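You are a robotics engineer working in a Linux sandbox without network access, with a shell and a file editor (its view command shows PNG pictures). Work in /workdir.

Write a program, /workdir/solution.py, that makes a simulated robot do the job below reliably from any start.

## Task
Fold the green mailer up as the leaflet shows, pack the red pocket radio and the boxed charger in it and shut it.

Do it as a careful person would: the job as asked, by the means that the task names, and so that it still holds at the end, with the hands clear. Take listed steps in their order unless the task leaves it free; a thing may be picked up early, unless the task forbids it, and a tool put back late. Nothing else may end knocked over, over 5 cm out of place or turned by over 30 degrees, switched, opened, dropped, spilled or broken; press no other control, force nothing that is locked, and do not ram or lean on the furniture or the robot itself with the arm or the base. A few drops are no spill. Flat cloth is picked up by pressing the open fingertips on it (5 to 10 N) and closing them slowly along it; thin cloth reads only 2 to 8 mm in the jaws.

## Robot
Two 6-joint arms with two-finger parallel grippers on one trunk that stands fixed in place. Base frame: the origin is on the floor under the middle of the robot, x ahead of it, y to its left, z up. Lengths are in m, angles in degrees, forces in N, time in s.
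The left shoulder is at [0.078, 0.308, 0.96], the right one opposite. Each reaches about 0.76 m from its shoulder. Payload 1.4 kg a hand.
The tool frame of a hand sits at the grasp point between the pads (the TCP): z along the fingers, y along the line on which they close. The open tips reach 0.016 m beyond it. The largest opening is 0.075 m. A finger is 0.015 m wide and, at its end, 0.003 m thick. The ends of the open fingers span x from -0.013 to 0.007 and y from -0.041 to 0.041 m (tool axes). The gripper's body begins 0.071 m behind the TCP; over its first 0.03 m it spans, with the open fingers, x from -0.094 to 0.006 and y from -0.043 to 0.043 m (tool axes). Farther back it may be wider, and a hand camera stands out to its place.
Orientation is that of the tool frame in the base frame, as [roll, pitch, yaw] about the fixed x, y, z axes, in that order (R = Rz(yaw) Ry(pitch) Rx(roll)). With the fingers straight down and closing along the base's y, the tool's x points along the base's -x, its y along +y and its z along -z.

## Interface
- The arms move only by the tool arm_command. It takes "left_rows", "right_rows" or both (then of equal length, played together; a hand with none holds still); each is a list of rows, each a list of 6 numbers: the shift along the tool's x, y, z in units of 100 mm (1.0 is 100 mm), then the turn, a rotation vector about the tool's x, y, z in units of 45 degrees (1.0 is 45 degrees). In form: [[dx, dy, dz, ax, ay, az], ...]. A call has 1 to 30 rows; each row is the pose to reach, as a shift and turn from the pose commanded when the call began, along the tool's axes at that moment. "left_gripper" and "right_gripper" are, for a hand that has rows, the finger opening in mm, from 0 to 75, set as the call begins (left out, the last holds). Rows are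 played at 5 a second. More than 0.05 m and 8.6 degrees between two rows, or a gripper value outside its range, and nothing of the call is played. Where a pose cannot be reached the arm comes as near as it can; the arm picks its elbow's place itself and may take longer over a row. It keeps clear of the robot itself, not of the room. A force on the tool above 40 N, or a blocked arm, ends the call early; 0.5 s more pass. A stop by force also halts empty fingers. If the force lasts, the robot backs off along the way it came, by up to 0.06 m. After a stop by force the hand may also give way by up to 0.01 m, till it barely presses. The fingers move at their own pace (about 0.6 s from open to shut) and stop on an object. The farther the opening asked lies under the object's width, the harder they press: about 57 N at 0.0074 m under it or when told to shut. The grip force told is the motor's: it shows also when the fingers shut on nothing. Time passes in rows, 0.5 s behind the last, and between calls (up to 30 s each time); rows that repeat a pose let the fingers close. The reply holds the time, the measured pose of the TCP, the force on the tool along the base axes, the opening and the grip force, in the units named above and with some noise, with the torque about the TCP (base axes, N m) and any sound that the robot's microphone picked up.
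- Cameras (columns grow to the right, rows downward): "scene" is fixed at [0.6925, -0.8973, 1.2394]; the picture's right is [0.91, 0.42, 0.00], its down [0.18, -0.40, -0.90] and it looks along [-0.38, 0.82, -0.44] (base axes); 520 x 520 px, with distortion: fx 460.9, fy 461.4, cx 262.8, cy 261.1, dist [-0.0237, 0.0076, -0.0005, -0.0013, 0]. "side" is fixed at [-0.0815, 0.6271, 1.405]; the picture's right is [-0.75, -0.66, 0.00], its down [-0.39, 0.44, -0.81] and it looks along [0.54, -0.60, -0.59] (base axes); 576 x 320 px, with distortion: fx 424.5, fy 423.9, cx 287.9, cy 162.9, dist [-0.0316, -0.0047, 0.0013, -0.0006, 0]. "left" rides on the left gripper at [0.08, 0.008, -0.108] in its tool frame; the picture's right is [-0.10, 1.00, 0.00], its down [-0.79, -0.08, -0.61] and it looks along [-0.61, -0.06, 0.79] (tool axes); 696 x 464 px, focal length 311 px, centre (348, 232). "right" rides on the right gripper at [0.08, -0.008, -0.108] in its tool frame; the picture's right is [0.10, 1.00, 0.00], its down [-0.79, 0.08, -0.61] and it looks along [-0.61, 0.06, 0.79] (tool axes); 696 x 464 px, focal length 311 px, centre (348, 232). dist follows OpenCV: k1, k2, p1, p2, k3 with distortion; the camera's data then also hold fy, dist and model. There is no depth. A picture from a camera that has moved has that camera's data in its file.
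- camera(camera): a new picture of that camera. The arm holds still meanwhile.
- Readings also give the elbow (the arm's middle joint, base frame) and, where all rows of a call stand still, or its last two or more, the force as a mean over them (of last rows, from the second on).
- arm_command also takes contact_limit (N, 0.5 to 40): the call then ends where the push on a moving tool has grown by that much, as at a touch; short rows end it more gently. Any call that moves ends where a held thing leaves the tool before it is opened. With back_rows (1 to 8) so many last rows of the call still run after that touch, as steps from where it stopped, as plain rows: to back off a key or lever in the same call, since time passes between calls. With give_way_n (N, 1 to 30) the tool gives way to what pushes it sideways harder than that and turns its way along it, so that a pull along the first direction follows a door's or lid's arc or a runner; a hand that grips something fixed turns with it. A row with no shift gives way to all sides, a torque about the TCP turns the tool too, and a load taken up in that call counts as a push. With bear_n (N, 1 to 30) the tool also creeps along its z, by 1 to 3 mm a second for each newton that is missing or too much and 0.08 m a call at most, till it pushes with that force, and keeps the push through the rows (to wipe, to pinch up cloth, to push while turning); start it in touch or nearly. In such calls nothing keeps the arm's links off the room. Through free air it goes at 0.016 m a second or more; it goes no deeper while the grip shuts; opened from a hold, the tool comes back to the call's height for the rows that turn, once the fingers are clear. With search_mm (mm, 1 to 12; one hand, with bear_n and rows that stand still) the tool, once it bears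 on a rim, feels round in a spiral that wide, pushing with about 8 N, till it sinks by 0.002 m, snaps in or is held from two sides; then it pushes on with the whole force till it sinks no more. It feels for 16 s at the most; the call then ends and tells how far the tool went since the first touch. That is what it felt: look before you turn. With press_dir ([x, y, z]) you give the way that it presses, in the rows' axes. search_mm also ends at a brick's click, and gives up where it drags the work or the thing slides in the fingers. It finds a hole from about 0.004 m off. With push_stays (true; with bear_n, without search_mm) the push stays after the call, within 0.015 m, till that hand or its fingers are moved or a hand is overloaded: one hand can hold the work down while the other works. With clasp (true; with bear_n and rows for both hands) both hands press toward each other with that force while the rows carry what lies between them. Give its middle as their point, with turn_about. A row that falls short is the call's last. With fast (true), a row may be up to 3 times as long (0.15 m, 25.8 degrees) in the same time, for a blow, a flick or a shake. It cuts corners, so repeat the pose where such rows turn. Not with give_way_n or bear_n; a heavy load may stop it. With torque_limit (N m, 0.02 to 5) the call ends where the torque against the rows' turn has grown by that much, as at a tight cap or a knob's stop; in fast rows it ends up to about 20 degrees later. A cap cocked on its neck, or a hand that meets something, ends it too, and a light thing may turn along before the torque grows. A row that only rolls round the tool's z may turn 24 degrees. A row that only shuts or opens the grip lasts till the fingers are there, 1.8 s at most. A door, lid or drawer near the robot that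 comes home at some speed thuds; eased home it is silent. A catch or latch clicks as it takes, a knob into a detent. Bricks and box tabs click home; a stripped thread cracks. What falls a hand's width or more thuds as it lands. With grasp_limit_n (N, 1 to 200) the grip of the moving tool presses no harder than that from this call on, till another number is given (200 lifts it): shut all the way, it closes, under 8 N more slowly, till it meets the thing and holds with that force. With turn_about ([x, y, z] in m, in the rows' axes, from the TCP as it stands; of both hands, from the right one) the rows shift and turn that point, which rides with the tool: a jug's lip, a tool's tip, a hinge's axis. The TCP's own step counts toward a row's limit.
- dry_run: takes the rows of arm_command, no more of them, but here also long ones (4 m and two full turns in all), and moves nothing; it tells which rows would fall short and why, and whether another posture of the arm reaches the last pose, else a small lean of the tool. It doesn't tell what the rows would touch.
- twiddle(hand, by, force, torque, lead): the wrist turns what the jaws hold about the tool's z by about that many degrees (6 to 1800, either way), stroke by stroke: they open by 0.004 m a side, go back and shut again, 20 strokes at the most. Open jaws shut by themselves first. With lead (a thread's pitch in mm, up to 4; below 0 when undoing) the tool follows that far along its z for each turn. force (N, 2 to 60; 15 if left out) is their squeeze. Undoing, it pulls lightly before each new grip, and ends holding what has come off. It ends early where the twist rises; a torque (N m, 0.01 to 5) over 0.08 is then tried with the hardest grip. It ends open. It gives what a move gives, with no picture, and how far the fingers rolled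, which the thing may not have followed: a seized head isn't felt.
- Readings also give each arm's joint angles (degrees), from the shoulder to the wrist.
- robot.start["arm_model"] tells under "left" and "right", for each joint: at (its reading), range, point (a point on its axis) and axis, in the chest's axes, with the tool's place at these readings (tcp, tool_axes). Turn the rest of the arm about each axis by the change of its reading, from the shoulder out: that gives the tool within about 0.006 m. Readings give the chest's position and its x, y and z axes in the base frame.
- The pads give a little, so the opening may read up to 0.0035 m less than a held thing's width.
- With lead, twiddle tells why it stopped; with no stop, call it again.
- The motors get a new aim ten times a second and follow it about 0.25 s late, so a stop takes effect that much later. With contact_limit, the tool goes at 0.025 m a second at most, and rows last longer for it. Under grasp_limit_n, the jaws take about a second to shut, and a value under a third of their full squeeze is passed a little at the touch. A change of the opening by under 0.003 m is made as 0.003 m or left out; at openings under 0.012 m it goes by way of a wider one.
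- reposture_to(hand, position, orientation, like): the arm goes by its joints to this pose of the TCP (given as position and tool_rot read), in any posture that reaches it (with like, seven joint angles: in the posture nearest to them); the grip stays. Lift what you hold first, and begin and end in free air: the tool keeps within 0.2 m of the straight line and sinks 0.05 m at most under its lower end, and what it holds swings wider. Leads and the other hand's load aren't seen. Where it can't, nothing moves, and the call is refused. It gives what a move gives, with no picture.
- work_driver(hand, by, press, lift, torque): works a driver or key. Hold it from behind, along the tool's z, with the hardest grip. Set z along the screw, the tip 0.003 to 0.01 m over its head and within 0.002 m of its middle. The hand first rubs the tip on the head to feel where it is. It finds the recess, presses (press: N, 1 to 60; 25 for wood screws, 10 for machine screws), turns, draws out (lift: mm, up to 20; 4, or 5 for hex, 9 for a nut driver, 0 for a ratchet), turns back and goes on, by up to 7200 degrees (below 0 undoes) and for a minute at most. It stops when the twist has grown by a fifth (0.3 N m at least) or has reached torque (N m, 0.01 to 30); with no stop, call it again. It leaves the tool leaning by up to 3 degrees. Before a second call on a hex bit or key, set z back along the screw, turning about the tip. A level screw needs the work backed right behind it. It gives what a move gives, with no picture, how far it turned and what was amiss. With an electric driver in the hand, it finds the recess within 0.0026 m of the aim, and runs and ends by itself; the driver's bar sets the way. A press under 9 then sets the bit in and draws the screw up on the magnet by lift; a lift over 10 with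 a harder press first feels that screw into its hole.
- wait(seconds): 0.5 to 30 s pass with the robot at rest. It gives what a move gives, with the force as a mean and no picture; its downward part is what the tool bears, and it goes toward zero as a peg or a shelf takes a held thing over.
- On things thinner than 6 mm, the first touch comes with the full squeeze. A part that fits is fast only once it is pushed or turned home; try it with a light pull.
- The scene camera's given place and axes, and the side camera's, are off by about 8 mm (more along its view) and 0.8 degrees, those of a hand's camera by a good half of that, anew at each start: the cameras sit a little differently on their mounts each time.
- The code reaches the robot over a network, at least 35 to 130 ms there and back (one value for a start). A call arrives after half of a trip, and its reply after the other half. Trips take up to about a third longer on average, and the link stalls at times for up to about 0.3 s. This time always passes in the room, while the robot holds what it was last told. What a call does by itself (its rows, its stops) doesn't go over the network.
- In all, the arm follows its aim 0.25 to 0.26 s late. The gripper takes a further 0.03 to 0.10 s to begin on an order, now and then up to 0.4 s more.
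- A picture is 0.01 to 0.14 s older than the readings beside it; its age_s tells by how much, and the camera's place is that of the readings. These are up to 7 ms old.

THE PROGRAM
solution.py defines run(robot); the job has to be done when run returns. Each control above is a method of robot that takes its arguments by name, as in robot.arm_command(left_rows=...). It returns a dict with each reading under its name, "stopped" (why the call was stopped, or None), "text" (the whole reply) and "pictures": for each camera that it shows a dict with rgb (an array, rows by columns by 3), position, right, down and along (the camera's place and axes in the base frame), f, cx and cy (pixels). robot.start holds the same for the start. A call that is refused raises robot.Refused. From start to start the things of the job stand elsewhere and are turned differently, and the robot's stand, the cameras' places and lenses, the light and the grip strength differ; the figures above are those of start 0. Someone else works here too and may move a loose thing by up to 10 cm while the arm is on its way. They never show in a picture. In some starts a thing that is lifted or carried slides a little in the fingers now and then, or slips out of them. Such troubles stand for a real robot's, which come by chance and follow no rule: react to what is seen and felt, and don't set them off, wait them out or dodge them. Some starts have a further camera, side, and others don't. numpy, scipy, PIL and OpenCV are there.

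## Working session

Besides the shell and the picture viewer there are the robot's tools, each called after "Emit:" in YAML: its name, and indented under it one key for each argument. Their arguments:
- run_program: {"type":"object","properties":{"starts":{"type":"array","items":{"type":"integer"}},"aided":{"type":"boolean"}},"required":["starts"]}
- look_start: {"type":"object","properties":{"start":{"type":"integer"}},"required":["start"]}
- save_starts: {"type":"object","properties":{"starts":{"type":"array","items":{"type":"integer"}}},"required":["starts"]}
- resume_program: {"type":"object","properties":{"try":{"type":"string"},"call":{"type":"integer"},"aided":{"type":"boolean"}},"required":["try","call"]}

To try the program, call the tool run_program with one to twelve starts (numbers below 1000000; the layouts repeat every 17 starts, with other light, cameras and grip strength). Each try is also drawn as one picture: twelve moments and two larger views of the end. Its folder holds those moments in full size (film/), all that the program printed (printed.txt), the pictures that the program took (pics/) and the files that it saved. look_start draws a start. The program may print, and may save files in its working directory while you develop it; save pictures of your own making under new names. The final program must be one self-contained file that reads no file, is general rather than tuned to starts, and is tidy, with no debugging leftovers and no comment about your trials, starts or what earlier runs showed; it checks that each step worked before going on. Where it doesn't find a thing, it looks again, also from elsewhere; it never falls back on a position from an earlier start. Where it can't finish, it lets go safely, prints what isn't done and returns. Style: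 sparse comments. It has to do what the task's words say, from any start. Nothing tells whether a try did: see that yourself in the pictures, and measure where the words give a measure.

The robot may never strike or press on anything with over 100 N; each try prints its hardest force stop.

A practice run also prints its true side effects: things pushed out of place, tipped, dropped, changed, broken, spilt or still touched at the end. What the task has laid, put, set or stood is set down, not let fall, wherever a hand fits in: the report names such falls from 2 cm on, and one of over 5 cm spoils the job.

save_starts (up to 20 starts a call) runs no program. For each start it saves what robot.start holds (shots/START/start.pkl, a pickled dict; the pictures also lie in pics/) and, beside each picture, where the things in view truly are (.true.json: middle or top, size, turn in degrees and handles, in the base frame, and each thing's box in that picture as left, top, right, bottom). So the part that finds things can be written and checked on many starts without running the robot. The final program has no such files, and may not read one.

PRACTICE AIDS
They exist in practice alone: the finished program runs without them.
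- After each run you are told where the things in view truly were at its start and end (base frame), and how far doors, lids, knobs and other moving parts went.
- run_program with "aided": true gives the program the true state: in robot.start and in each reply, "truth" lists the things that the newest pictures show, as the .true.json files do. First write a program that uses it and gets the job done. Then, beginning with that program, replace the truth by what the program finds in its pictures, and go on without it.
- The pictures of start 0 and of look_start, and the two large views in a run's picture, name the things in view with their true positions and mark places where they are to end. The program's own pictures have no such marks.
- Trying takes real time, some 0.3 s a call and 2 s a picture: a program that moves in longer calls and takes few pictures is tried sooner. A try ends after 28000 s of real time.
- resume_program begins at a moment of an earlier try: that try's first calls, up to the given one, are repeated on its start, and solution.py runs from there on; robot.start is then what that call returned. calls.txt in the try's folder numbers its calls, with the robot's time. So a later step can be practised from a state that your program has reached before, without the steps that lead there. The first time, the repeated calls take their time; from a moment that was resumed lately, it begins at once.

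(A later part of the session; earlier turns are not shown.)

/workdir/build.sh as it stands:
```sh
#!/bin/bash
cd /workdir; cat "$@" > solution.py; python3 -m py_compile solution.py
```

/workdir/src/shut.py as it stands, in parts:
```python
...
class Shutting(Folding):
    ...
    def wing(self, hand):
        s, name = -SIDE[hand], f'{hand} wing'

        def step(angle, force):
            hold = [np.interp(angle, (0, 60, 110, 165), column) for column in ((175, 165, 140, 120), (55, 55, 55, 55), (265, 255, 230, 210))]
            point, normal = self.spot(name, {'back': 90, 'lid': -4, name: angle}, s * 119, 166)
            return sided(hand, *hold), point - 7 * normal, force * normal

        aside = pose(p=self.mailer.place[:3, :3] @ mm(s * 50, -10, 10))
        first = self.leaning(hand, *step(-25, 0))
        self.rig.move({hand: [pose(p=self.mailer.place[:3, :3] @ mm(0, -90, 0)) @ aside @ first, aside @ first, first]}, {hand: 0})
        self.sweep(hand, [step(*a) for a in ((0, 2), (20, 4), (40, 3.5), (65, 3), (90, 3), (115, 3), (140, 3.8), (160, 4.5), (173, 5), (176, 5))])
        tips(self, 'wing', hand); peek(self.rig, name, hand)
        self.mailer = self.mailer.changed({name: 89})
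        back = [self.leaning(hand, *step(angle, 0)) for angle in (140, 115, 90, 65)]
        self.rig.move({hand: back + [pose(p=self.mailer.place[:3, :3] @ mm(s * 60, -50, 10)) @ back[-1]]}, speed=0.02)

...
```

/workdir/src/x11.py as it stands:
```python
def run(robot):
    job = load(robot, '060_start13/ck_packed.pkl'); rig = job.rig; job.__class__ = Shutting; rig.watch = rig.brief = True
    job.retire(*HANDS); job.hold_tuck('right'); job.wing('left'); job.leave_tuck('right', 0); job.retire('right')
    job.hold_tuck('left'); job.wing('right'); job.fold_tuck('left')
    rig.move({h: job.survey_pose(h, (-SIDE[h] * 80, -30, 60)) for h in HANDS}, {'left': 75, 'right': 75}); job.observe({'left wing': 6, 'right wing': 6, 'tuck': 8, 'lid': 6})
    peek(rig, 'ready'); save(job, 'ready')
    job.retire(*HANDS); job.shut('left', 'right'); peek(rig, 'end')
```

Emit:
resume_program:
  try: "060_start13"
  call: 415
  aided: true

```text
start 13: the program ran to its end; ended at 794 s after 43 calls; force stops 0; side effects: order box flap is still touched; picture: runs/061_start13/film.png
truly, at the start (base frame, m): green mailer middle [0.395, -0.043, 0.741], turned 150.0 degrees; red pocket radio middle [0.375, -0.462, 0.749], turned -123.0 degrees; green mailer inside top [0.393, -0.046, 0.743], turned 150.0 degrees; boxed charger middle [0.438, 0.331, 0.748], turned -108.0 degrees; green mailer right front ear middle [0.338, 0.082, 0.741], turned to -0.0 degrees (shut 90.0, open 0.0); green mailer right wall top middle [0.261, 0.035, 0.741], turned to -0.0 degrees (shut 90.0, open 0.0); green mailer right outer wall middle [0.289, 0.019, 0.741], turned to -0.0 degrees (shut 90.0, open 0.0); green mailer right inner wall middle [0.234, 0.051, 0.741], turned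 to -0.0 degrees (shut 90.0, open 0.0); green mailer front wall middle [0.436, 0.026, 0.741], turned to 0.0 degrees (shut 90.0, open 0.0); green mailer right back ear middle [0.258, -0.054, 0.741], turned to 0.0 degrees (shut 90.0, open 0.0); green mailer lid middle [0.314, -0.18, 0.741], turned to -0.0 degrees (shut 90.0, open 0.0); green mailer back wall middle [0.354, -0.112, 0.741], turned to -0.0 degrees (shut 90.0, open 0.0); green mailer right lid wing middle [0.225, -0.129, 0.741], turned to 0.0 degrees (shut 90.0, open 0.0); green mailer tuck flap middle [0.276, -0.245, 0.741], turned to -0.0 degrees (shut 90.0, open 0.0); green mailer left lid wing middle [0.403, -0.233, 0.741], turned to 0.0 degrees (shut 90.0, open 0.0); green mailer left back ear middle [0.452, -0.168, 0.741], turned to 0.0 degrees (shut 90.0, open 0.0)
truly, at the end (base frame, m): green mailer middle [0.393, -0.031, 0.742], turned -89.0 degrees; red pocket radio middle [0.399, -0.017, 0.752], turned -88.0 degrees; green mailer inside top [0.397, -0.031, 0.743], turned -89.0 degrees; boxed charger middle [0.402, -0.047, 0.77], turned 91.0 degrees; green mailer tuck flap middle [0.413, -0.03, 0.905], turned to 73.0 degrees (shut 90.0, open 0.0); green mailer lid middle [0.441, -0.03, 0.849], turned to 4.4 degrees (shut 90.0, open 0.0); green mailer left lid wing middle [0.418, 0.05, 0.848], turned to 94.4 degrees (shut 90.0, open 0.0); green mailer right lid wing middle [0.422, -0.111, 0.848], turned to 93.3 degrees (shut 90.0, open 0.0); green mailer right wall top middle [0.395, -0.121, 0.799], turned to 94.3 degrees (shut 90.0, open 0.0); green mailer left wall top middle [0.391, 0.059, 0.799], turned to 94.8 degrees (shut 90.0, open 0.0); green mailer back wall middle [0.445, -0.03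, 0.771], turned to 89.6 degrees (shut 90.0, open 0.0); green mailer right outer wall middle [0.395, -0.124, 0.771], turned to 89.5 degrees (shut 90.0, open 0.0); green mailer right inner wall middle [0.395, -0.117, 0.771], turned to 84.9 degrees (shut 90.0, open 0.0); green mailer front wall middle [0.341, -0.032, 0.77], turned to 89.5 degrees (shut 90.0, open 0.0); green mailer left inner wall middle [0.391, 0.055, 0.771], turned to 84.4 degrees (shut 90.0, open 0.0); green mailer left outer wall middle [0.39, 0.063, 0.771], turned to 89.5 degrees (shut 90.0, open 0.0)
truly, parts that move: green mailer right front ear turns from 90 (shut) to 0 (open) degrees: -0 at the start, -0 to 89.4 on the way, 89.4 at the end; green mailer right wall top turns from 90 (shut) to 0 (open) degrees: -0 at the start, -0 to 94.4 on the way, 94.3 at the end; green mailer right outer wall turns from 90 (shut) to 0 (open) degrees: -0 at the start, -0 to 89.5 on the way, 89.5 at the end; green mailer right inner wall turns from 90 (shut) to 0 (open) degrees: -0 at the start, -0 to 84.9 on the way, 84.9 at the end; green mailer front wall turns from 90 (shut) to 0 (open) degrees: 0 at the start, 0 to 89.9 on the way, 89.5 at the end; green mailer right back ear turns from 90 (shut) to 0 (open) degrees: 0 at the start, 0 to 0 on the way, 0 at the end; green mailer lid turns from 90 (shut) to 0 (open) degrees: -0 at the start, -2.5 to 4.4 on the way, 4.4 at the end; green mailer back wall turns from 90 (shut) to 0 (open) degrees: -0 at the start, -0 to 90.1 on the way, 89.6 at the end
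  #420 tuck held r [  6.7  54.8 169.3] lag [  6.2  -6.  -21.8] F [ 2.3 -6.9  4.4] w 2
  #421 held M[0.384, -0.03, 0.742] y-88.0 t0 rlw=-1 llw=-1
  #432 wing l [-47.   47.2 117.6] lag [-3.4  8.9  7.5] F [-0.5 -2.1  1.4] w 0
  #433 left wing M[0.384, -0.031, 0.743] y-88.0 t2 tf=3 llw=172 li=-1 rlw=-1
  #442 tuck held l [ -6.6  56.4 169. ] lag [ -8.   -5.9 -24.1] F [-0.3 -0.6  5.5] w 2
  #443 held M[0.384, -0.031, 0.742] y-88.0 t0 li=-1 llw=94 rlw=-1
  #454 wing r [ 47.3  49.7 118.8] lag [0.6 7.5 8.6] F [ 0.3 -1.6  0.5] w 0
  #455 right wing M[0.388, -0.029, 0.743] y-88.0 t1 tf=2 rlw=172 li=-1 llw=94
  #457 tuck l [ -5.9  44.7 161.3] lag [ -8.1  -5.4 -30.9] F [-0.8 -1.2  6.2] w 2
  #458 tuck M[0.393, -0.031, 0.742] y-89.0 t0 tf=73 li=4 llw=94 rlw=93
MOVED
```

```bash
cd /workdir; sed -i 's/(173, 5), (176, 5))/(169, 5), (171, 5))/' src/shut.py; sed -i 's/rig.watch = rig.brief = True/rig.watch = False; rig.brief = True/' src/x11.py; ./build.sh src/{kin,card,arm,see,calib,job,steps,shut,devx,x11}.py
```

```text
(no output)
```

Emit:
resume_program:
  try: "060_start13"
  call: 415
  aided: true

```text
start 13: the program ran to its end; ended at 839 s after 82 calls; force stops 0; side effects: none; picture: runs/062_start13/film.png
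truly, at the start (base frame, m): green mailer middle [0.395, -0.043, 0.741], turned 150.0 degrees; red pocket radio middle [0.375, -0.462, 0.749], turned -123.0 degrees; green mailer inside top [0.393, -0.046, 0.743], turned 150.0 degrees; boxed charger middle [0.438, 0.331, 0.748], turned -108.0 degrees; green mailer right front ear middle [0.338, 0.082, 0.741], turned to -0.0 degrees (shut 90.0, open 0.0); green mailer right wall top middle [0.261, 0.035, 0.741], turned to -0.0 degrees (shut 90.0, open 0.0); green mailer right outer wall middle [0.289, 0.019, 0.741], turned to -0.0 degrees (shut 90.0, open 0.0); green mailer right inner wall middle [0.234, 0.051, 0.741], turned to -0.0 degrees (shut 90.0, open 0.0); green mailer front wall middle [0.436, 0.026, 0.741], turned to 0.0 degrees (shut 90.0, open 0.0); green mailer right back ear middle [0.258, -0.054, 0.741], turned to 0.0 degrees (shut 90.0, open 0.0); green mailer lid middle [0.314, -0.18, 0.741], turned to -0.0 degrees (shut 90.0, open 0.0); green mailer back wall middle [0.354, -0.112, 0.741], turned to -0.0 degrees (shut 90.0, open 0.0); green mailer right lid wing middle [0.225, -0.129, 0.741], turned to 0.0 degrees (shut 90.0, open 0.0); green mailer tuck flap middle [0.276, -0.245, 0.741], turned to -0.0 degrees (shut 90.0, open 0.0); green mailer left lid wing middle [0.403, -0.233, 0.741], turned to 0.0 degrees (shut 90.0, open 0.0); green mailer left back ear middle [0.452, -0.168, 0.741], turned to 0.0 degrees (shut 90.0, open 0.0)
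truly, at the end (base frame, m): green mailer middle [0.407, -0.036, 0.741], turned -99.0 degrees; red pocket radio middle [0.415, -0.024, 0.752], turned -98.0 degrees; green mailer inside top [0.411, -0.037, 0.743], turned -99.0 degrees; boxed charger middle [0.413, -0.054, 0.769], turned 82.0 degrees; green mailer tuck flap middle [0.357, -0.029, 0.86], turned to 50.6 degrees (shut 90.0, open 0.0); green mailer right lid wing middle [0.393, -0.117, 0.816], turned to 89.8 degrees (shut 90.0, open 0.0); green mailer lid middle [0.419, -0.038, 0.832], turned to 48.1 degrees (shut 90.0, open 0.0); green mailer right wall top middle [0.394, -0.125, 0.799], turned to 94.3 degrees (shut 90.0, open 0.0); green mailer left lid wing middle [0.418, 0.044, 0.816], turned to 93.5 degrees (shut 90.0, open 0.0); green mailer left wall top middle [0.421, 0.053, 0.799], turned to 94.8 degrees (shut 90.0, open 0.0); green mailer right inner wall middle [0.394, -0.122, 0.771], turned to 84.9 degrees (shut 90.0, open 0.0); green mailer right outer wall middle [0.393, -0.129, 0.771], turned to 89.6 degrees (shut 90.0, open 0.0); green mailer right front ear middle [0.365, -0.121, 0.769], turned to 89.5 degrees (shut 90.0, open 0.0); green mailer front wall middle [0.357, -0.028, 0.77], turned to 90.7 degrees (shut 90.0, open 0.0); green mailer left outer wall middle [0.421, 0.056, 0.771], turned to 89.6 degrees (shut 90.0, open 0.0); green mailer left inner wall middle [0.42, 0.049, 0.771], turned to 84.5 degrees (shut 90.0, open 0.0)
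truly, parts that move: green mailer right front ear turns from 90 (shut) to 0 (open) degrees: -0 at the start, -0 to 89.5 on the way, 89.5 at the end; green mailer right wall top turns from 90 (shut) to 0 (open) degrees: -0 at the start, -0 to 94.4 on the way, 94.3 at the end; green mailer right outer wall turns from 90 (shut) to 0 (open) degrees: -0 at the start, -0 to 89.6 on the way, 89.6 at the end; green mailer right inner wall turns from 90 (shut) to 0 (open) degrees: -0 at the start, -0 to 84.9 on the way, 84.9 at the end; green mailer front wall turns from 90 (shut) to 0 (open) degrees: 0 at the start, 0 to 90.7 on the way, 90.7 at the end; green mailer right back ear turns from 90 (shut) to 0 (open) degrees: 0 at the start, 0 to 0 on the way, 0 at the end; green mailer lid turns from 90 (shut) to 0 (open) degrees: -0 at the start, -2.2 to 85.7 on the way, 48.1 at the end; green mailer back wall turns from 90 (shut) to 0 (open) degrees: -0 at the start, -0 to 91.3 on the way, 91.3 at the end
r [  6.7  54.9 170.2] lag [  6.2  -6.1 -22.8] F [ 2.2 -1.   4.8] w 2
  #421 held M[0.384, -0.03, 0.742] y-88.0 t0 rlw=-1 llw=-1
  #432 wing l [-47.3  45.  118.9] lag [-1.1  5.6  6.7] F [-0.5 -1.7  1.4] w 0
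  #433 left wing M[0.384, -0.031, 0.742] y-88.0 t1 tf=2 llw=172 li=-1 rlw=-1
  #442 tuck held l [ -6.8  55.5 169.8] lag [ -7.8  -5.1 -24.9] F [-1.  -2.5  5.2] w 2
  #443 held M[0.384, -0.03, 0.742] y-88.0 t0 li=-1 llw=94 rlw=-1
  #454 wing r [ 45.9  46.2 120.2] lag [-0.1  7.6  8.1] F [-0.3 -1.1  2.2] w 0
  #455 right wing M[0.387, -0.028, 0.742] y-88.0 t1 tf=2 rlw=168 li=-1 llw=94
  #457 tuck l [ -5.   44.8 161.3] lag [ -9.   -5.6 -30.9] F [-1.1 -1.   6. ] w 2
  #458 tuck M[0.397, -0.031, 0.741] y-88.0 t0 tf=71 li=6 llw=94 rlw=90
  #465 SEEN [393.8 -29.4] -87.4 n 251 true ([0.392, -0.032], -89.0) f=90/90 b=92/90 t=34/35 rfe=90/89 rbe=90/-99 ro=90/90 rt=90/94 ri=90/85 rw=92/90 lfe=90/-99 lbe=90/-99 lo=91/90 lt=90/95 li=90/84 lw=89/94 l=1/1
  #466 ready M[0.392, -0.032, 0.741] y-89.0 t0 llw=94 rlw=90 tf=35 li=1
CK ready call 466
  #471 flank l [-28.7  -1.  164.5] lag [-12.6  -9.  -33. ] F [ 0.5 -0.8  4.4] w 0
  #472 flank M[0.392, -0.032, 0.741] y-89.0 t0 tf=81 li=2 llw=94 rlw=90
  #475 bent l [-16.   23.6 161. ] lag [-18.2 -16.9 -48.3] F [-0.8 -1.2  6.4] w 0
  #476 bent M[0.392, -0.032, 0.741] y-89.0 t0 tf=92 rlw=90 li=2 llw=94
5 [  0.6 -12.  -12. ] [0.4 4.3 1.9]
  #478 lower M[0.392, -0.032, 0.741] y-89.0 t0 tf=111 rlw=90 li=8 llw=94
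18 [  1.3 -12.  -12. ] [0.5 8.6 3.8]
  #480 lower M[0.392, -0.032, 0.741] y-89.0 t0 tf=113 rlw=90 li=19 llw=94
32 [  1.9 -12.  -12. ] [-0.1 12.   6.8]
  #482 lower M[0.394, -0.032, 0.741] y-90.0 t0 tf=116 rlw=90 li=34 llw=94
44 [  3. -12. -12.] [-0.5 12.   8.8]
  #484 lower M[0.404, -0.034, 0.741] y-95.0 t0 tf=101 rlw=90 li=47 llw=94
54 [  3.8 -12.  -12. ] [-1.2 11.2  9.9]
  #486 lower M[0.409, -0.036, 0.741] y-98.0 t0 tf=95 rlw=90 li=56 llw=94
62 [  5. -12. -12.] [-2.1  9.4 10.1]
  #488 lower M[0.409, -0.036, 0.741] y-98.0 t0 tf=92 rlw=90 li=62 llw=94
70 [  4.4 -12.   -9.7] [-2.7  6.3  8.6]
  #490 lower M[0.409, -0.036, 0.741] y-98.0 t0 tf=80 rlw=90 li=67 llw=94
  #492 away M[0.409, -0.036, 0.741] y-98.0 t0 rlw=90 li=67 tf=64 llw=94
  #493 home r [ 46.9 -10.1  66.6] lag [ 11.3  -9.8 -37.9] F [ 1.5 -1.5 10.3] w 0
  #494 home M[0.409, -0.036, 0.741] y-98.0 t0 rlw=90 li=86 tf=49 llw=94
  #496 free M[0.407, -0.036, 0.741] y-99.0 t0 tf=51 rlw=90 li=48 llw=94
  #497 end M[0.407, -0.036, 0.741] y-99.0 t0 tf=51 rlw=90 li=48 llw=94
```

```bash
cd /workdir; ls; wc -l src/*.py
```

```text
__pycache__
build.sh
chk.sh
dry.py
lib.py
mont.py
old
opt.py
pics
runs
shots
solution.py
src
start0
t1.py
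t10.py
t11.py
t2.py
t3.py
t4.py
t5.py
t6.py
t7.py
t8.py
t9.py
tmp
  165 src/arm.py
  113 src/calib.py
   80 src/card.py
  163 src/devx.py
  152 src/job.py
  142 src/kin.py
  191 src/see.py
  106 src/shut.py
  174 src/steps.py
   20 src/x1.py
   23 src/x10.py
    7 src/x11.py
   31 src/x2.py
   58 src/x3.py
   29 src/x4.py
   15 src/x5.py
   13 src/x6.py
   11 src/x7.py
   10 src/x8.py
   18 src/x9.py
 1521 total
```

```bash
cd /workdir; cat src/kin.py src/card.py src/arm.py
```

```text
import cv2
import numpy as np
from scipy.ndimage import map_coordinates
from scipy.optimize import least_squares
from scipy.spatial.transform import Rotation as Rot

HANDS = ('left', 'right')
SIDE = {'left': 1.0, 'right': -1.0}
UP = np.array([0.0, 0.0, 1.0])
TABLE = 0.74
JOINT_RANGE = np.array([[-148, 173], [-88, 118], [2, 175], [-88, 88], [2, 178], [-118, 118]], float)


def vec(*a):
    return np.array(a, float)


def mm(*a):
    return np.array(a, float) / 1000


def unit(v):
    return np.asarray(v, float) / np.linalg.norm(v)


def turn(axis, deg):
    return cv2.Rodrigues(unit(axis) * np.radians(deg))[0]


def pose(R=None, p=None):
    T = np.eye(4)
    if R is not None:
        T[:3, :3] = R
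    if p is not None:
        T[:3, 3] = p
    return T


def inv(T):
    return pose(T[:3, :3].T, -T[:3, :3].T @ T[:3, 3])


def apply(T, pts):
    return np.asarray(pts, float) @ T[:3, :3].T + T[:3, 3]


def about(point, axis, deg):
    R = turn(axis, deg)
    return pose(R, np.asarray(point, float) - R @ point)


def nudge(x):
    """Pose of a rotation vector in degrees and a shift in millimetres."""
    return pose(cv2.Rodrigues(np.radians(x[:3]))[0], np.asarray(x[3:]) / 1000)


def on_table(x, y, yaw):
    return pose(turn(UP, yaw), (x, y, TABLE))


def heading(deg):
    return vec(np.cos(np.radians(deg)), np.sin(np.radians(deg)), 0)


def slanted(toward, tilt, camera):
    """Tool axes: fingers tilted from straight down toward one heading, the camera on the side of another."""
    z = np.sin(np.radians(tilt)) * heading(toward) - np.cos(np.radians(tilt)) * UP
    x = turn(np.cross(heading(toward), UP), tilt) @ heading(camera)
    return np.c_[x, np.cross(z, x), z]


def wrap(deg):
    return (deg + 180.0) % 360.0 - 180.0


def yaw_of(T):
    return np.degrees(np.arctan2(T[1, 0], T[0, 0]))


def rotvec(R):
    return Rot.from_matrix(R[:3, :3]).as_rotvec()


def blend(A, B, s):
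    R = A[:3, :3] @ Rot.from_rotvec(s * rotvec(A[:3, :3].T @ B[:3, :3])).as_matrix()
    return pose(R, A[:3, 3] + s * (B[:3, 3] - A[:3, 3]))


def gap(A, B):
    return np.linalg.norm(A[:3, 3] - B[:3, 3]), np.degrees(np.linalg.norm(rotvec(A[:3, :3].T @ B[:3, :3])))


def joint_lines(hand):
    s = SIDE[hand]
    y, z = 0.3 * s, 0.96
    return [(vec(0.06, y, z), vec(0, 0, -s)), (vec(0.08, y, z), vec(0, 1, 0)),
            (vec(0.08, y, z + 0.264), vec(0, 1, 0)), (vec(0.325, y, z + 0.324), vec(0, 1, 0)),
            (vec(0.399, y, z + 0.324), vec(0, 0, s)), (vec(0.399, y, z + 0.324), vec(-s, 0, 0))]


HOME = vec(0, 0, 90, 0, 90, 0)
TOOL_HOME = np.array([[0.0, 0, 1], [0, 1, 0], [-1, 0, 0]])


def forward(hand, q):
    """Tool pose and the joints' lines for six joint angles."""
    T, lines = np.eye(4), []
    for (p, a), d in zip(joint_lines(hand), np.asarray(q) - HOME):
        lines.append((apply(T, p), T[:3, :3] @ a))
        T = T @ about(p, a, d)
    return T @ pose(TOOL_HOME, vec(0.5653, 0.3 * SIDE[hand], 1.24)), lines


def inverse(hand, T):
    """Joint angles for a tool pose (elbow up), or None where it is too far."""
    s = SIDE[hand]
    w = apply(T, vec(-0.044, 0, -0.1663)) - vec(0.06, 0.3 * s, 0.96)
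    bearing = np.arctan2(w[1], w[0])
    c, n = np.cos(bearing), np.sin(bearing)
    R = np.array([[c, n, 0], [-n, c, 0], [0, 0, 1]]) @ T[:3, :3]
    swing = np.arcsin(np.clip(R[1, 2], -1, 1))
    pitch = np.arctan2(-R[2, 2], R[0, 2])
    r = np.hypot(w[0], w[1]) - 0.02 - 0.074 * np.cos(pitch)
    h = w[2] + 0.074 * np.sin(pitch)
    a, b, d = 0.264, np.hypot(0.245, 0.06), np.hypot(r, h)
    if not abs(a - b) + 0.01 < d < a + b:
        return None
    q2 = np.arctan2(r, h) - np.arccos((a * a + d * d - b * b) / (2 * a * d))
    q3 = np.pi - np.arccos((a * a + b * b - d * d) / (2 * a * b)) + np.arctan2(0.06, 0.245)
    q4 = pitch - q2 - q3 + np.pi / 2
    y5 = vec(-np.sin(swing) * np.cos(pitch), np.cos(swing), np.sin(swing) * np.sin(pitch))
    roll = np.arctan2(R[:, 0] @ y5, R[:, 1] @ y5)
    return np.degrees([-s * bearing, q2, q3, q4, np.pi / 2 + s * swing, -s * roll])


def margin(hand, T):
    """Degrees left to the nearest joint limit; below zero where the pose can't be reached."""
    q = inverse(hand, T)
    if q is None:
        return -50.0
    stretch = q[2] - 26.0
    return min(np.min(q - JOINT_RANGE[:, 0]), np.min(JOINT_RANGE[:, 1] - q), stretch)


CARD = 2.7


def mirrored(half):
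    return half + [(-x, y) for x, y in half[::-1]]


def panel_table():
    """The flat blank in mm (x right, y toward the lid): parent, point and axis of the crease, outline."""
    panels = {
        'base': (None, None, None, mirrored([(93.2, -51.4), (93.2, 51.4)])),
        'front': ('base', (0, -51.4), (-1, 0), mirrored([(5, -100), (9, -104), (10.5, -109.4), (90, -109.4), (90, -51.4)])),
        'back': ('base', (0, 51.4), (1, 0), mirrored([(90, 51.4), (90, 109.3)])),
        'lid': ('back', (0, 109.3), (1, 0), mirrored([(82, 109.3), (82, 201.5), (83, 209.3)])),
        'tuck': ('lid', (0, 209.3), (1, 0), mirrored([(78, 209.3), (78, 238), (76, 249), (70, 256.5), (62, 260.3)]))}
    ear = [(90, 54.3), (133, 54.3), (137.3, 58.5), (137.3, 91.5), (112, 106), (90, 107)]
    wing = [(82, 111.5), (90, 113), (100, 117), (108, 123), (118, 134.5), (131.5, 152), (131.5, 185), (82, 201.5)]
    for side, s in (('right', 1), ('left', -1)):
        for name, parent, crease, outline in (
                ('front ear', 'front', 90, [(x, -y) for x, y in ear]), ('back ear', 'back', 90, ear),
                ('outer', 'base', 93.2, [(93.2, -52.5), (151.3, -52.5), (151.3, 52.5), (93.2, 52.5)]),
                ('top', side + ' outer', 151.3, [(151.3, -48.7), (158.1, -48.7), (158.1, 48.7), (151.3, 48.7)]),
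                ('inner', side + ' top', 158.1, [(158.1, -48.5), (214, -45.8), (214, 45.8), (158.1, 48.5)]),
                ('wing', 'lid', 82, wing)):
            panels[f'{side} {name}'] = (parent, (s * crease, 0), (0, -s), [(s * x, y) for x, y in outline])
    return panels


PANELS = panel_table()


def outline_of(name):
    """Anticlockwise corners in metres."""
    pts = np.array(PANELS[name][3], float) / 1000
    return pts if cv2.contourArea(pts.astype(np.float32), True) > 0 else pts[::-1]


def rim_of(name):
    """Points along a panel's edges, with their outward normals."""
    pts, normals, corners = [], [], outline_of(name)
    for a, b in zip(corners, np.roll(corners, -1, 0)):
        length = np.linalg.norm(b - a)
        if length > 0.008:
            t = (b - a) / length
            for s in np.linspace(0.003, length - 0.003, max(2, int(length / 0.004))):
                pts.append([*(a + s * t), 0])
                normals.append([t[1], -t[0], 0])
    return np.reshape(pts, (-1, 3)), np.reshape(normals, (-1, 3))


CORNERS = {name: np.c_[outline_of(name), np.zeros(len(PANELS[name][3]))] for name in PANELS}
RIMS = {name: rim_of(name) for name in PANELS}


class Mailer:
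    """Where the mailer lies and how far each crease is folded."""

    def __init__(self, place, folds=None):
        self.place = place
        self.folds = dict.fromkeys(PANELS, 0.0) | (folds or {})

    def changed(self, folds=None, place=None):
        return Mailer(self.place if place is None else place, self.folds | (folds or {}))

    def frames(self):
        """For each panel, the pose that takes its flat middle plane to where it is."""
        out = {}
        for name, (parent, point, axis, _) in PANELS.items():
            if parent is None:
                out[name] = self.place @ pose(p=mm(0, 0, CARD / 2))
            elif self.folds[name]:
                out[name] = out[parent] @ about(mm(*point, 0), (*axis, 0), self.folds[name])
            else:
                out[name] = out[parent]
        return out

    def corners(self):
        return [apply(T, CORNERS[name]) for name, T in self.frames().items()]


TIP = mm(1, 0, 16)
STIFFNESS = np.radians(vec(78, 78, 78, 15, 15, 15))
FLEX = vec(0.03, 0.04, 0.05, 0.35, 0.45, 0.1)
FRICTION_LAG = vec(0.1, 0.3, 0.3, 0.2, 0.2, 0.2)


class Trouble(Exception):
    pass


def weight_torques(hand, q):
    T, lines = forward(hand, q)
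    p = [point for point, _ in lines]
    masses = [(0.8, (p[1] + p[2]) / 2, 1), (0.4, p[2], 1), (0.6, (p[2] + p[3]) / 2, 2), (0.4, p[3], 2),
              (0.4, p[4], 3), (0.9, apply(T, mm(-40, 0, -90)), 5)]
    out = np.zeros(6)
    for j, (point, axis) in enumerate(lines):
        lever = sum(m * (c - point) for m, c, last in masses if last >= j)
        out[j] = 9.8 * (lever[0] * axis[1] - lever[1] * axis[0])
    return out


def camera_pose(picture):
    u, _, vt = np.linalg.svd(np.c_[picture['right'], picture['down'], picture['along']])
    return pose(u @ vt, picture['position'])


def tool_pose(reply, hand):
    return pose(Rot.from_euler('xyz', reply[hand + '_tool_rot'], degrees=True).as_matrix(), reply[hand + '_position'])


class Arm:
    """Translates between the poses that the motors read and the true ones."""

    def __init__(self, hand, start):
        self.hand = hand
        self.offsets, self.flex, self.base = np.zeros(6), FLEX.copy(), np.eye(4)
        self.drift = np.zeros(6)
        self.sent = self.wanted = self.read = tool_pose(start, hand)
        self.stated_mount = inv(self.read) @ camera_pose(start['pictures'][hand])
        self.mount = self.stated_mount
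        self.opening = 75.0

    def true(self, read=None):
        q = inverse(self.hand, self.read if read is None else read)
        load = STIFFNESS * (q - inverse(self.hand, self.wanted)) if read is None else 0.0
        return self.base @ forward(self.hand, q + self.offsets + self.flex * (weight_torques(self.hand, q) + load))[0]

    def reading_for(self, T):
        q = inverse(self.hand, inv(self.base) @ T)
        if q is None:
            raise Trouble(f'the {self.hand} hand cannot reach so far')
        q = q - self.offsets
        return forward(self.hand, q - self.flex * weight_torques(self.hand, q))[0]

    def slack(self, T):
        try:
            return margin(self.hand, self.reading_for(T))
        except Trouble:
            return -50.0

    def pushing(self, T, force, point=TIP):
        """The aim that makes the soft arm exert a force with the tool at T."""
        q = inverse(self.hand, inv(self.base) @ T)
        if q is None:
            raise Trouble(f'the {self.hand} hand cannot reach so far')
        tool, lines = forward(self.hand, q)
        torques = np.array([np.cross(axis, apply(tool, point) - c) @ force for c, axis in lines])
        return self.base @ forward(self.hand, q + torques * (1 / STIFFNESS + FLEX))[0]

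    def ahead_of_friction(self, before, after):
        """The command that brings the readings to a pose in spite of the joints' friction."""
        q0, q1 = inverse(self.hand, before), inverse(self.hand, after)
        if q0 is None or q1 is None:
            raise Trouble(f'the {self.hand} hand cannot reach so far')
        self.drift = np.clip(self.drift + 2.0 * (q1 - q0), -FRICTION_LAG, FRICTION_LAG)
        return forward(self.hand, q1 + self.drift)[0]


class Rig:
    mending = False
    clicks = 0

    def __init__(self, robot):
        self.robot, self.reply, self.clicks = robot, robot.start, 0
        self.arms = {hand: Arm(hand, robot.start) for hand in HANDS}

    def take(self, reply):
        self.reply = reply
        self.clicks += 'heard: click' in reply['text']
        for hand, arm in self.arms.items():
            arm.read = tool_pose(reply, hand)

    def settle(self, hand):
        """Make the pose that the controller holds a known one."""
        arm = self.arms[hand]
        angles = Rot.from_matrix(arm.read[:3, :3]).as_euler('xyz', degrees=True)
        arm.sent = arm.wanted = arm.read
        arm.drift = np.zeros(6)
        self.take(self.robot.reposture_to(hand=hand, position=arm.read[:3, 3].tolist(), orientation=angles.tolist(),
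                                          like=list(self.reply[hand + '_joint angles'])))

    def move(self, paths, grips=None, speed=0.03, spin=6.5, rest=0, **options):
        """Lead the hands through lists of true poses, in step; tells whether they got to the end."""
        grips = grips or {}
        paths = {hand: [path] if isinstance(path, np.ndarray) else list(path) for hand, path in paths.items()}
        count = max([len(path) for path in paths.values()], default=1)
        legs = {}
        for hand in sorted({*paths, *grips}):
            arm = self.arms[hand]
            stops = [arm.wanted] + [arm.reading_for(T) for T in paths.get(hand, [])]
            legs[hand] = stops + stops[-1:] * (count + 1 - len(stops))
        rows = {hand: [] for hand in legs}
        for i in range(count):
            size = np.max([gap(stops[i], stops[i + 1]) for stops in legs.values()], 0)
            n = max(1, int(np.ceil(max(size[0] / speed, size[1] / spin) - 1e-6)))
            for hand, stops in legs.items():
                rows[hand] += [blend(stops[i], stops[i + 1], (k + 1) / n) for k in range(n)]
        for hand in rows:
            rows[hand] += rows[hand][-1:] * rest
        for i in range(0, len(next(iter(rows.values()))), 30):
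            if not self.play({hand: r[i:i + 30] for hand, r in rows.items()}, grips, options):
                return False
        return True

    def play(self, rows, grips, options):
        call, sent = {}, {}
        for hand, poses in rows.items():
            arm = self.arms[hand]
            commands = [arm.ahead_of_friction(a, b) for a, b in zip([arm.wanted] + poses, poses)]
            steps = [inv(arm.sent) @ T for T in commands]
            call[hand + '_rows'] = [[*(10 * T[:3, 3]), *(np.degrees(rotvec(T)) / 45)] for T in steps]
            sent[hand] = commands[-1]
            if hand in grips:
                call[hand + '_gripper'] = arm.opening = float(grips[hand])
        self.take(self.robot.arm_command(**call, **options))
        stopped, text = self.reply['stopped'], self.reply['text']
        astray = [hand for hand in HANDS if stopped or f'{hand} hand out of reach' in text]
        for hand, T in sent.items():
            self.arms[hand].sent, self.arms[hand].wanted = T, rows[hand][-1]
        bystanders = {hand: self.arms[hand].true(self.arms[hand].wanted) for hand in astray if hand not in rows}
        for hand in astray:
            self.settle(hand)
        if bystanders and not self.mending:
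            self.mending = True
            self.move(bystanders, speed=0.02, spin=4)
            self.mending = False
        return not astray

    def width(self, hand):
        return 1000 * self.reply[hand + '_grip_width']

    def look(self, camera):
        picture = self.robot.camera(camera=camera)['pictures'][camera]
        view = View(picture, camera)
        if camera in self.arms:
            view.tool = view.pose @ inv(self.arms[camera].stated_mount)
            self.locate(view)
        return view

    def locate(self, view):
        arm = self.arms[view.camera]
        view.pose = arm.true(view.tool) @ arm.mount
```

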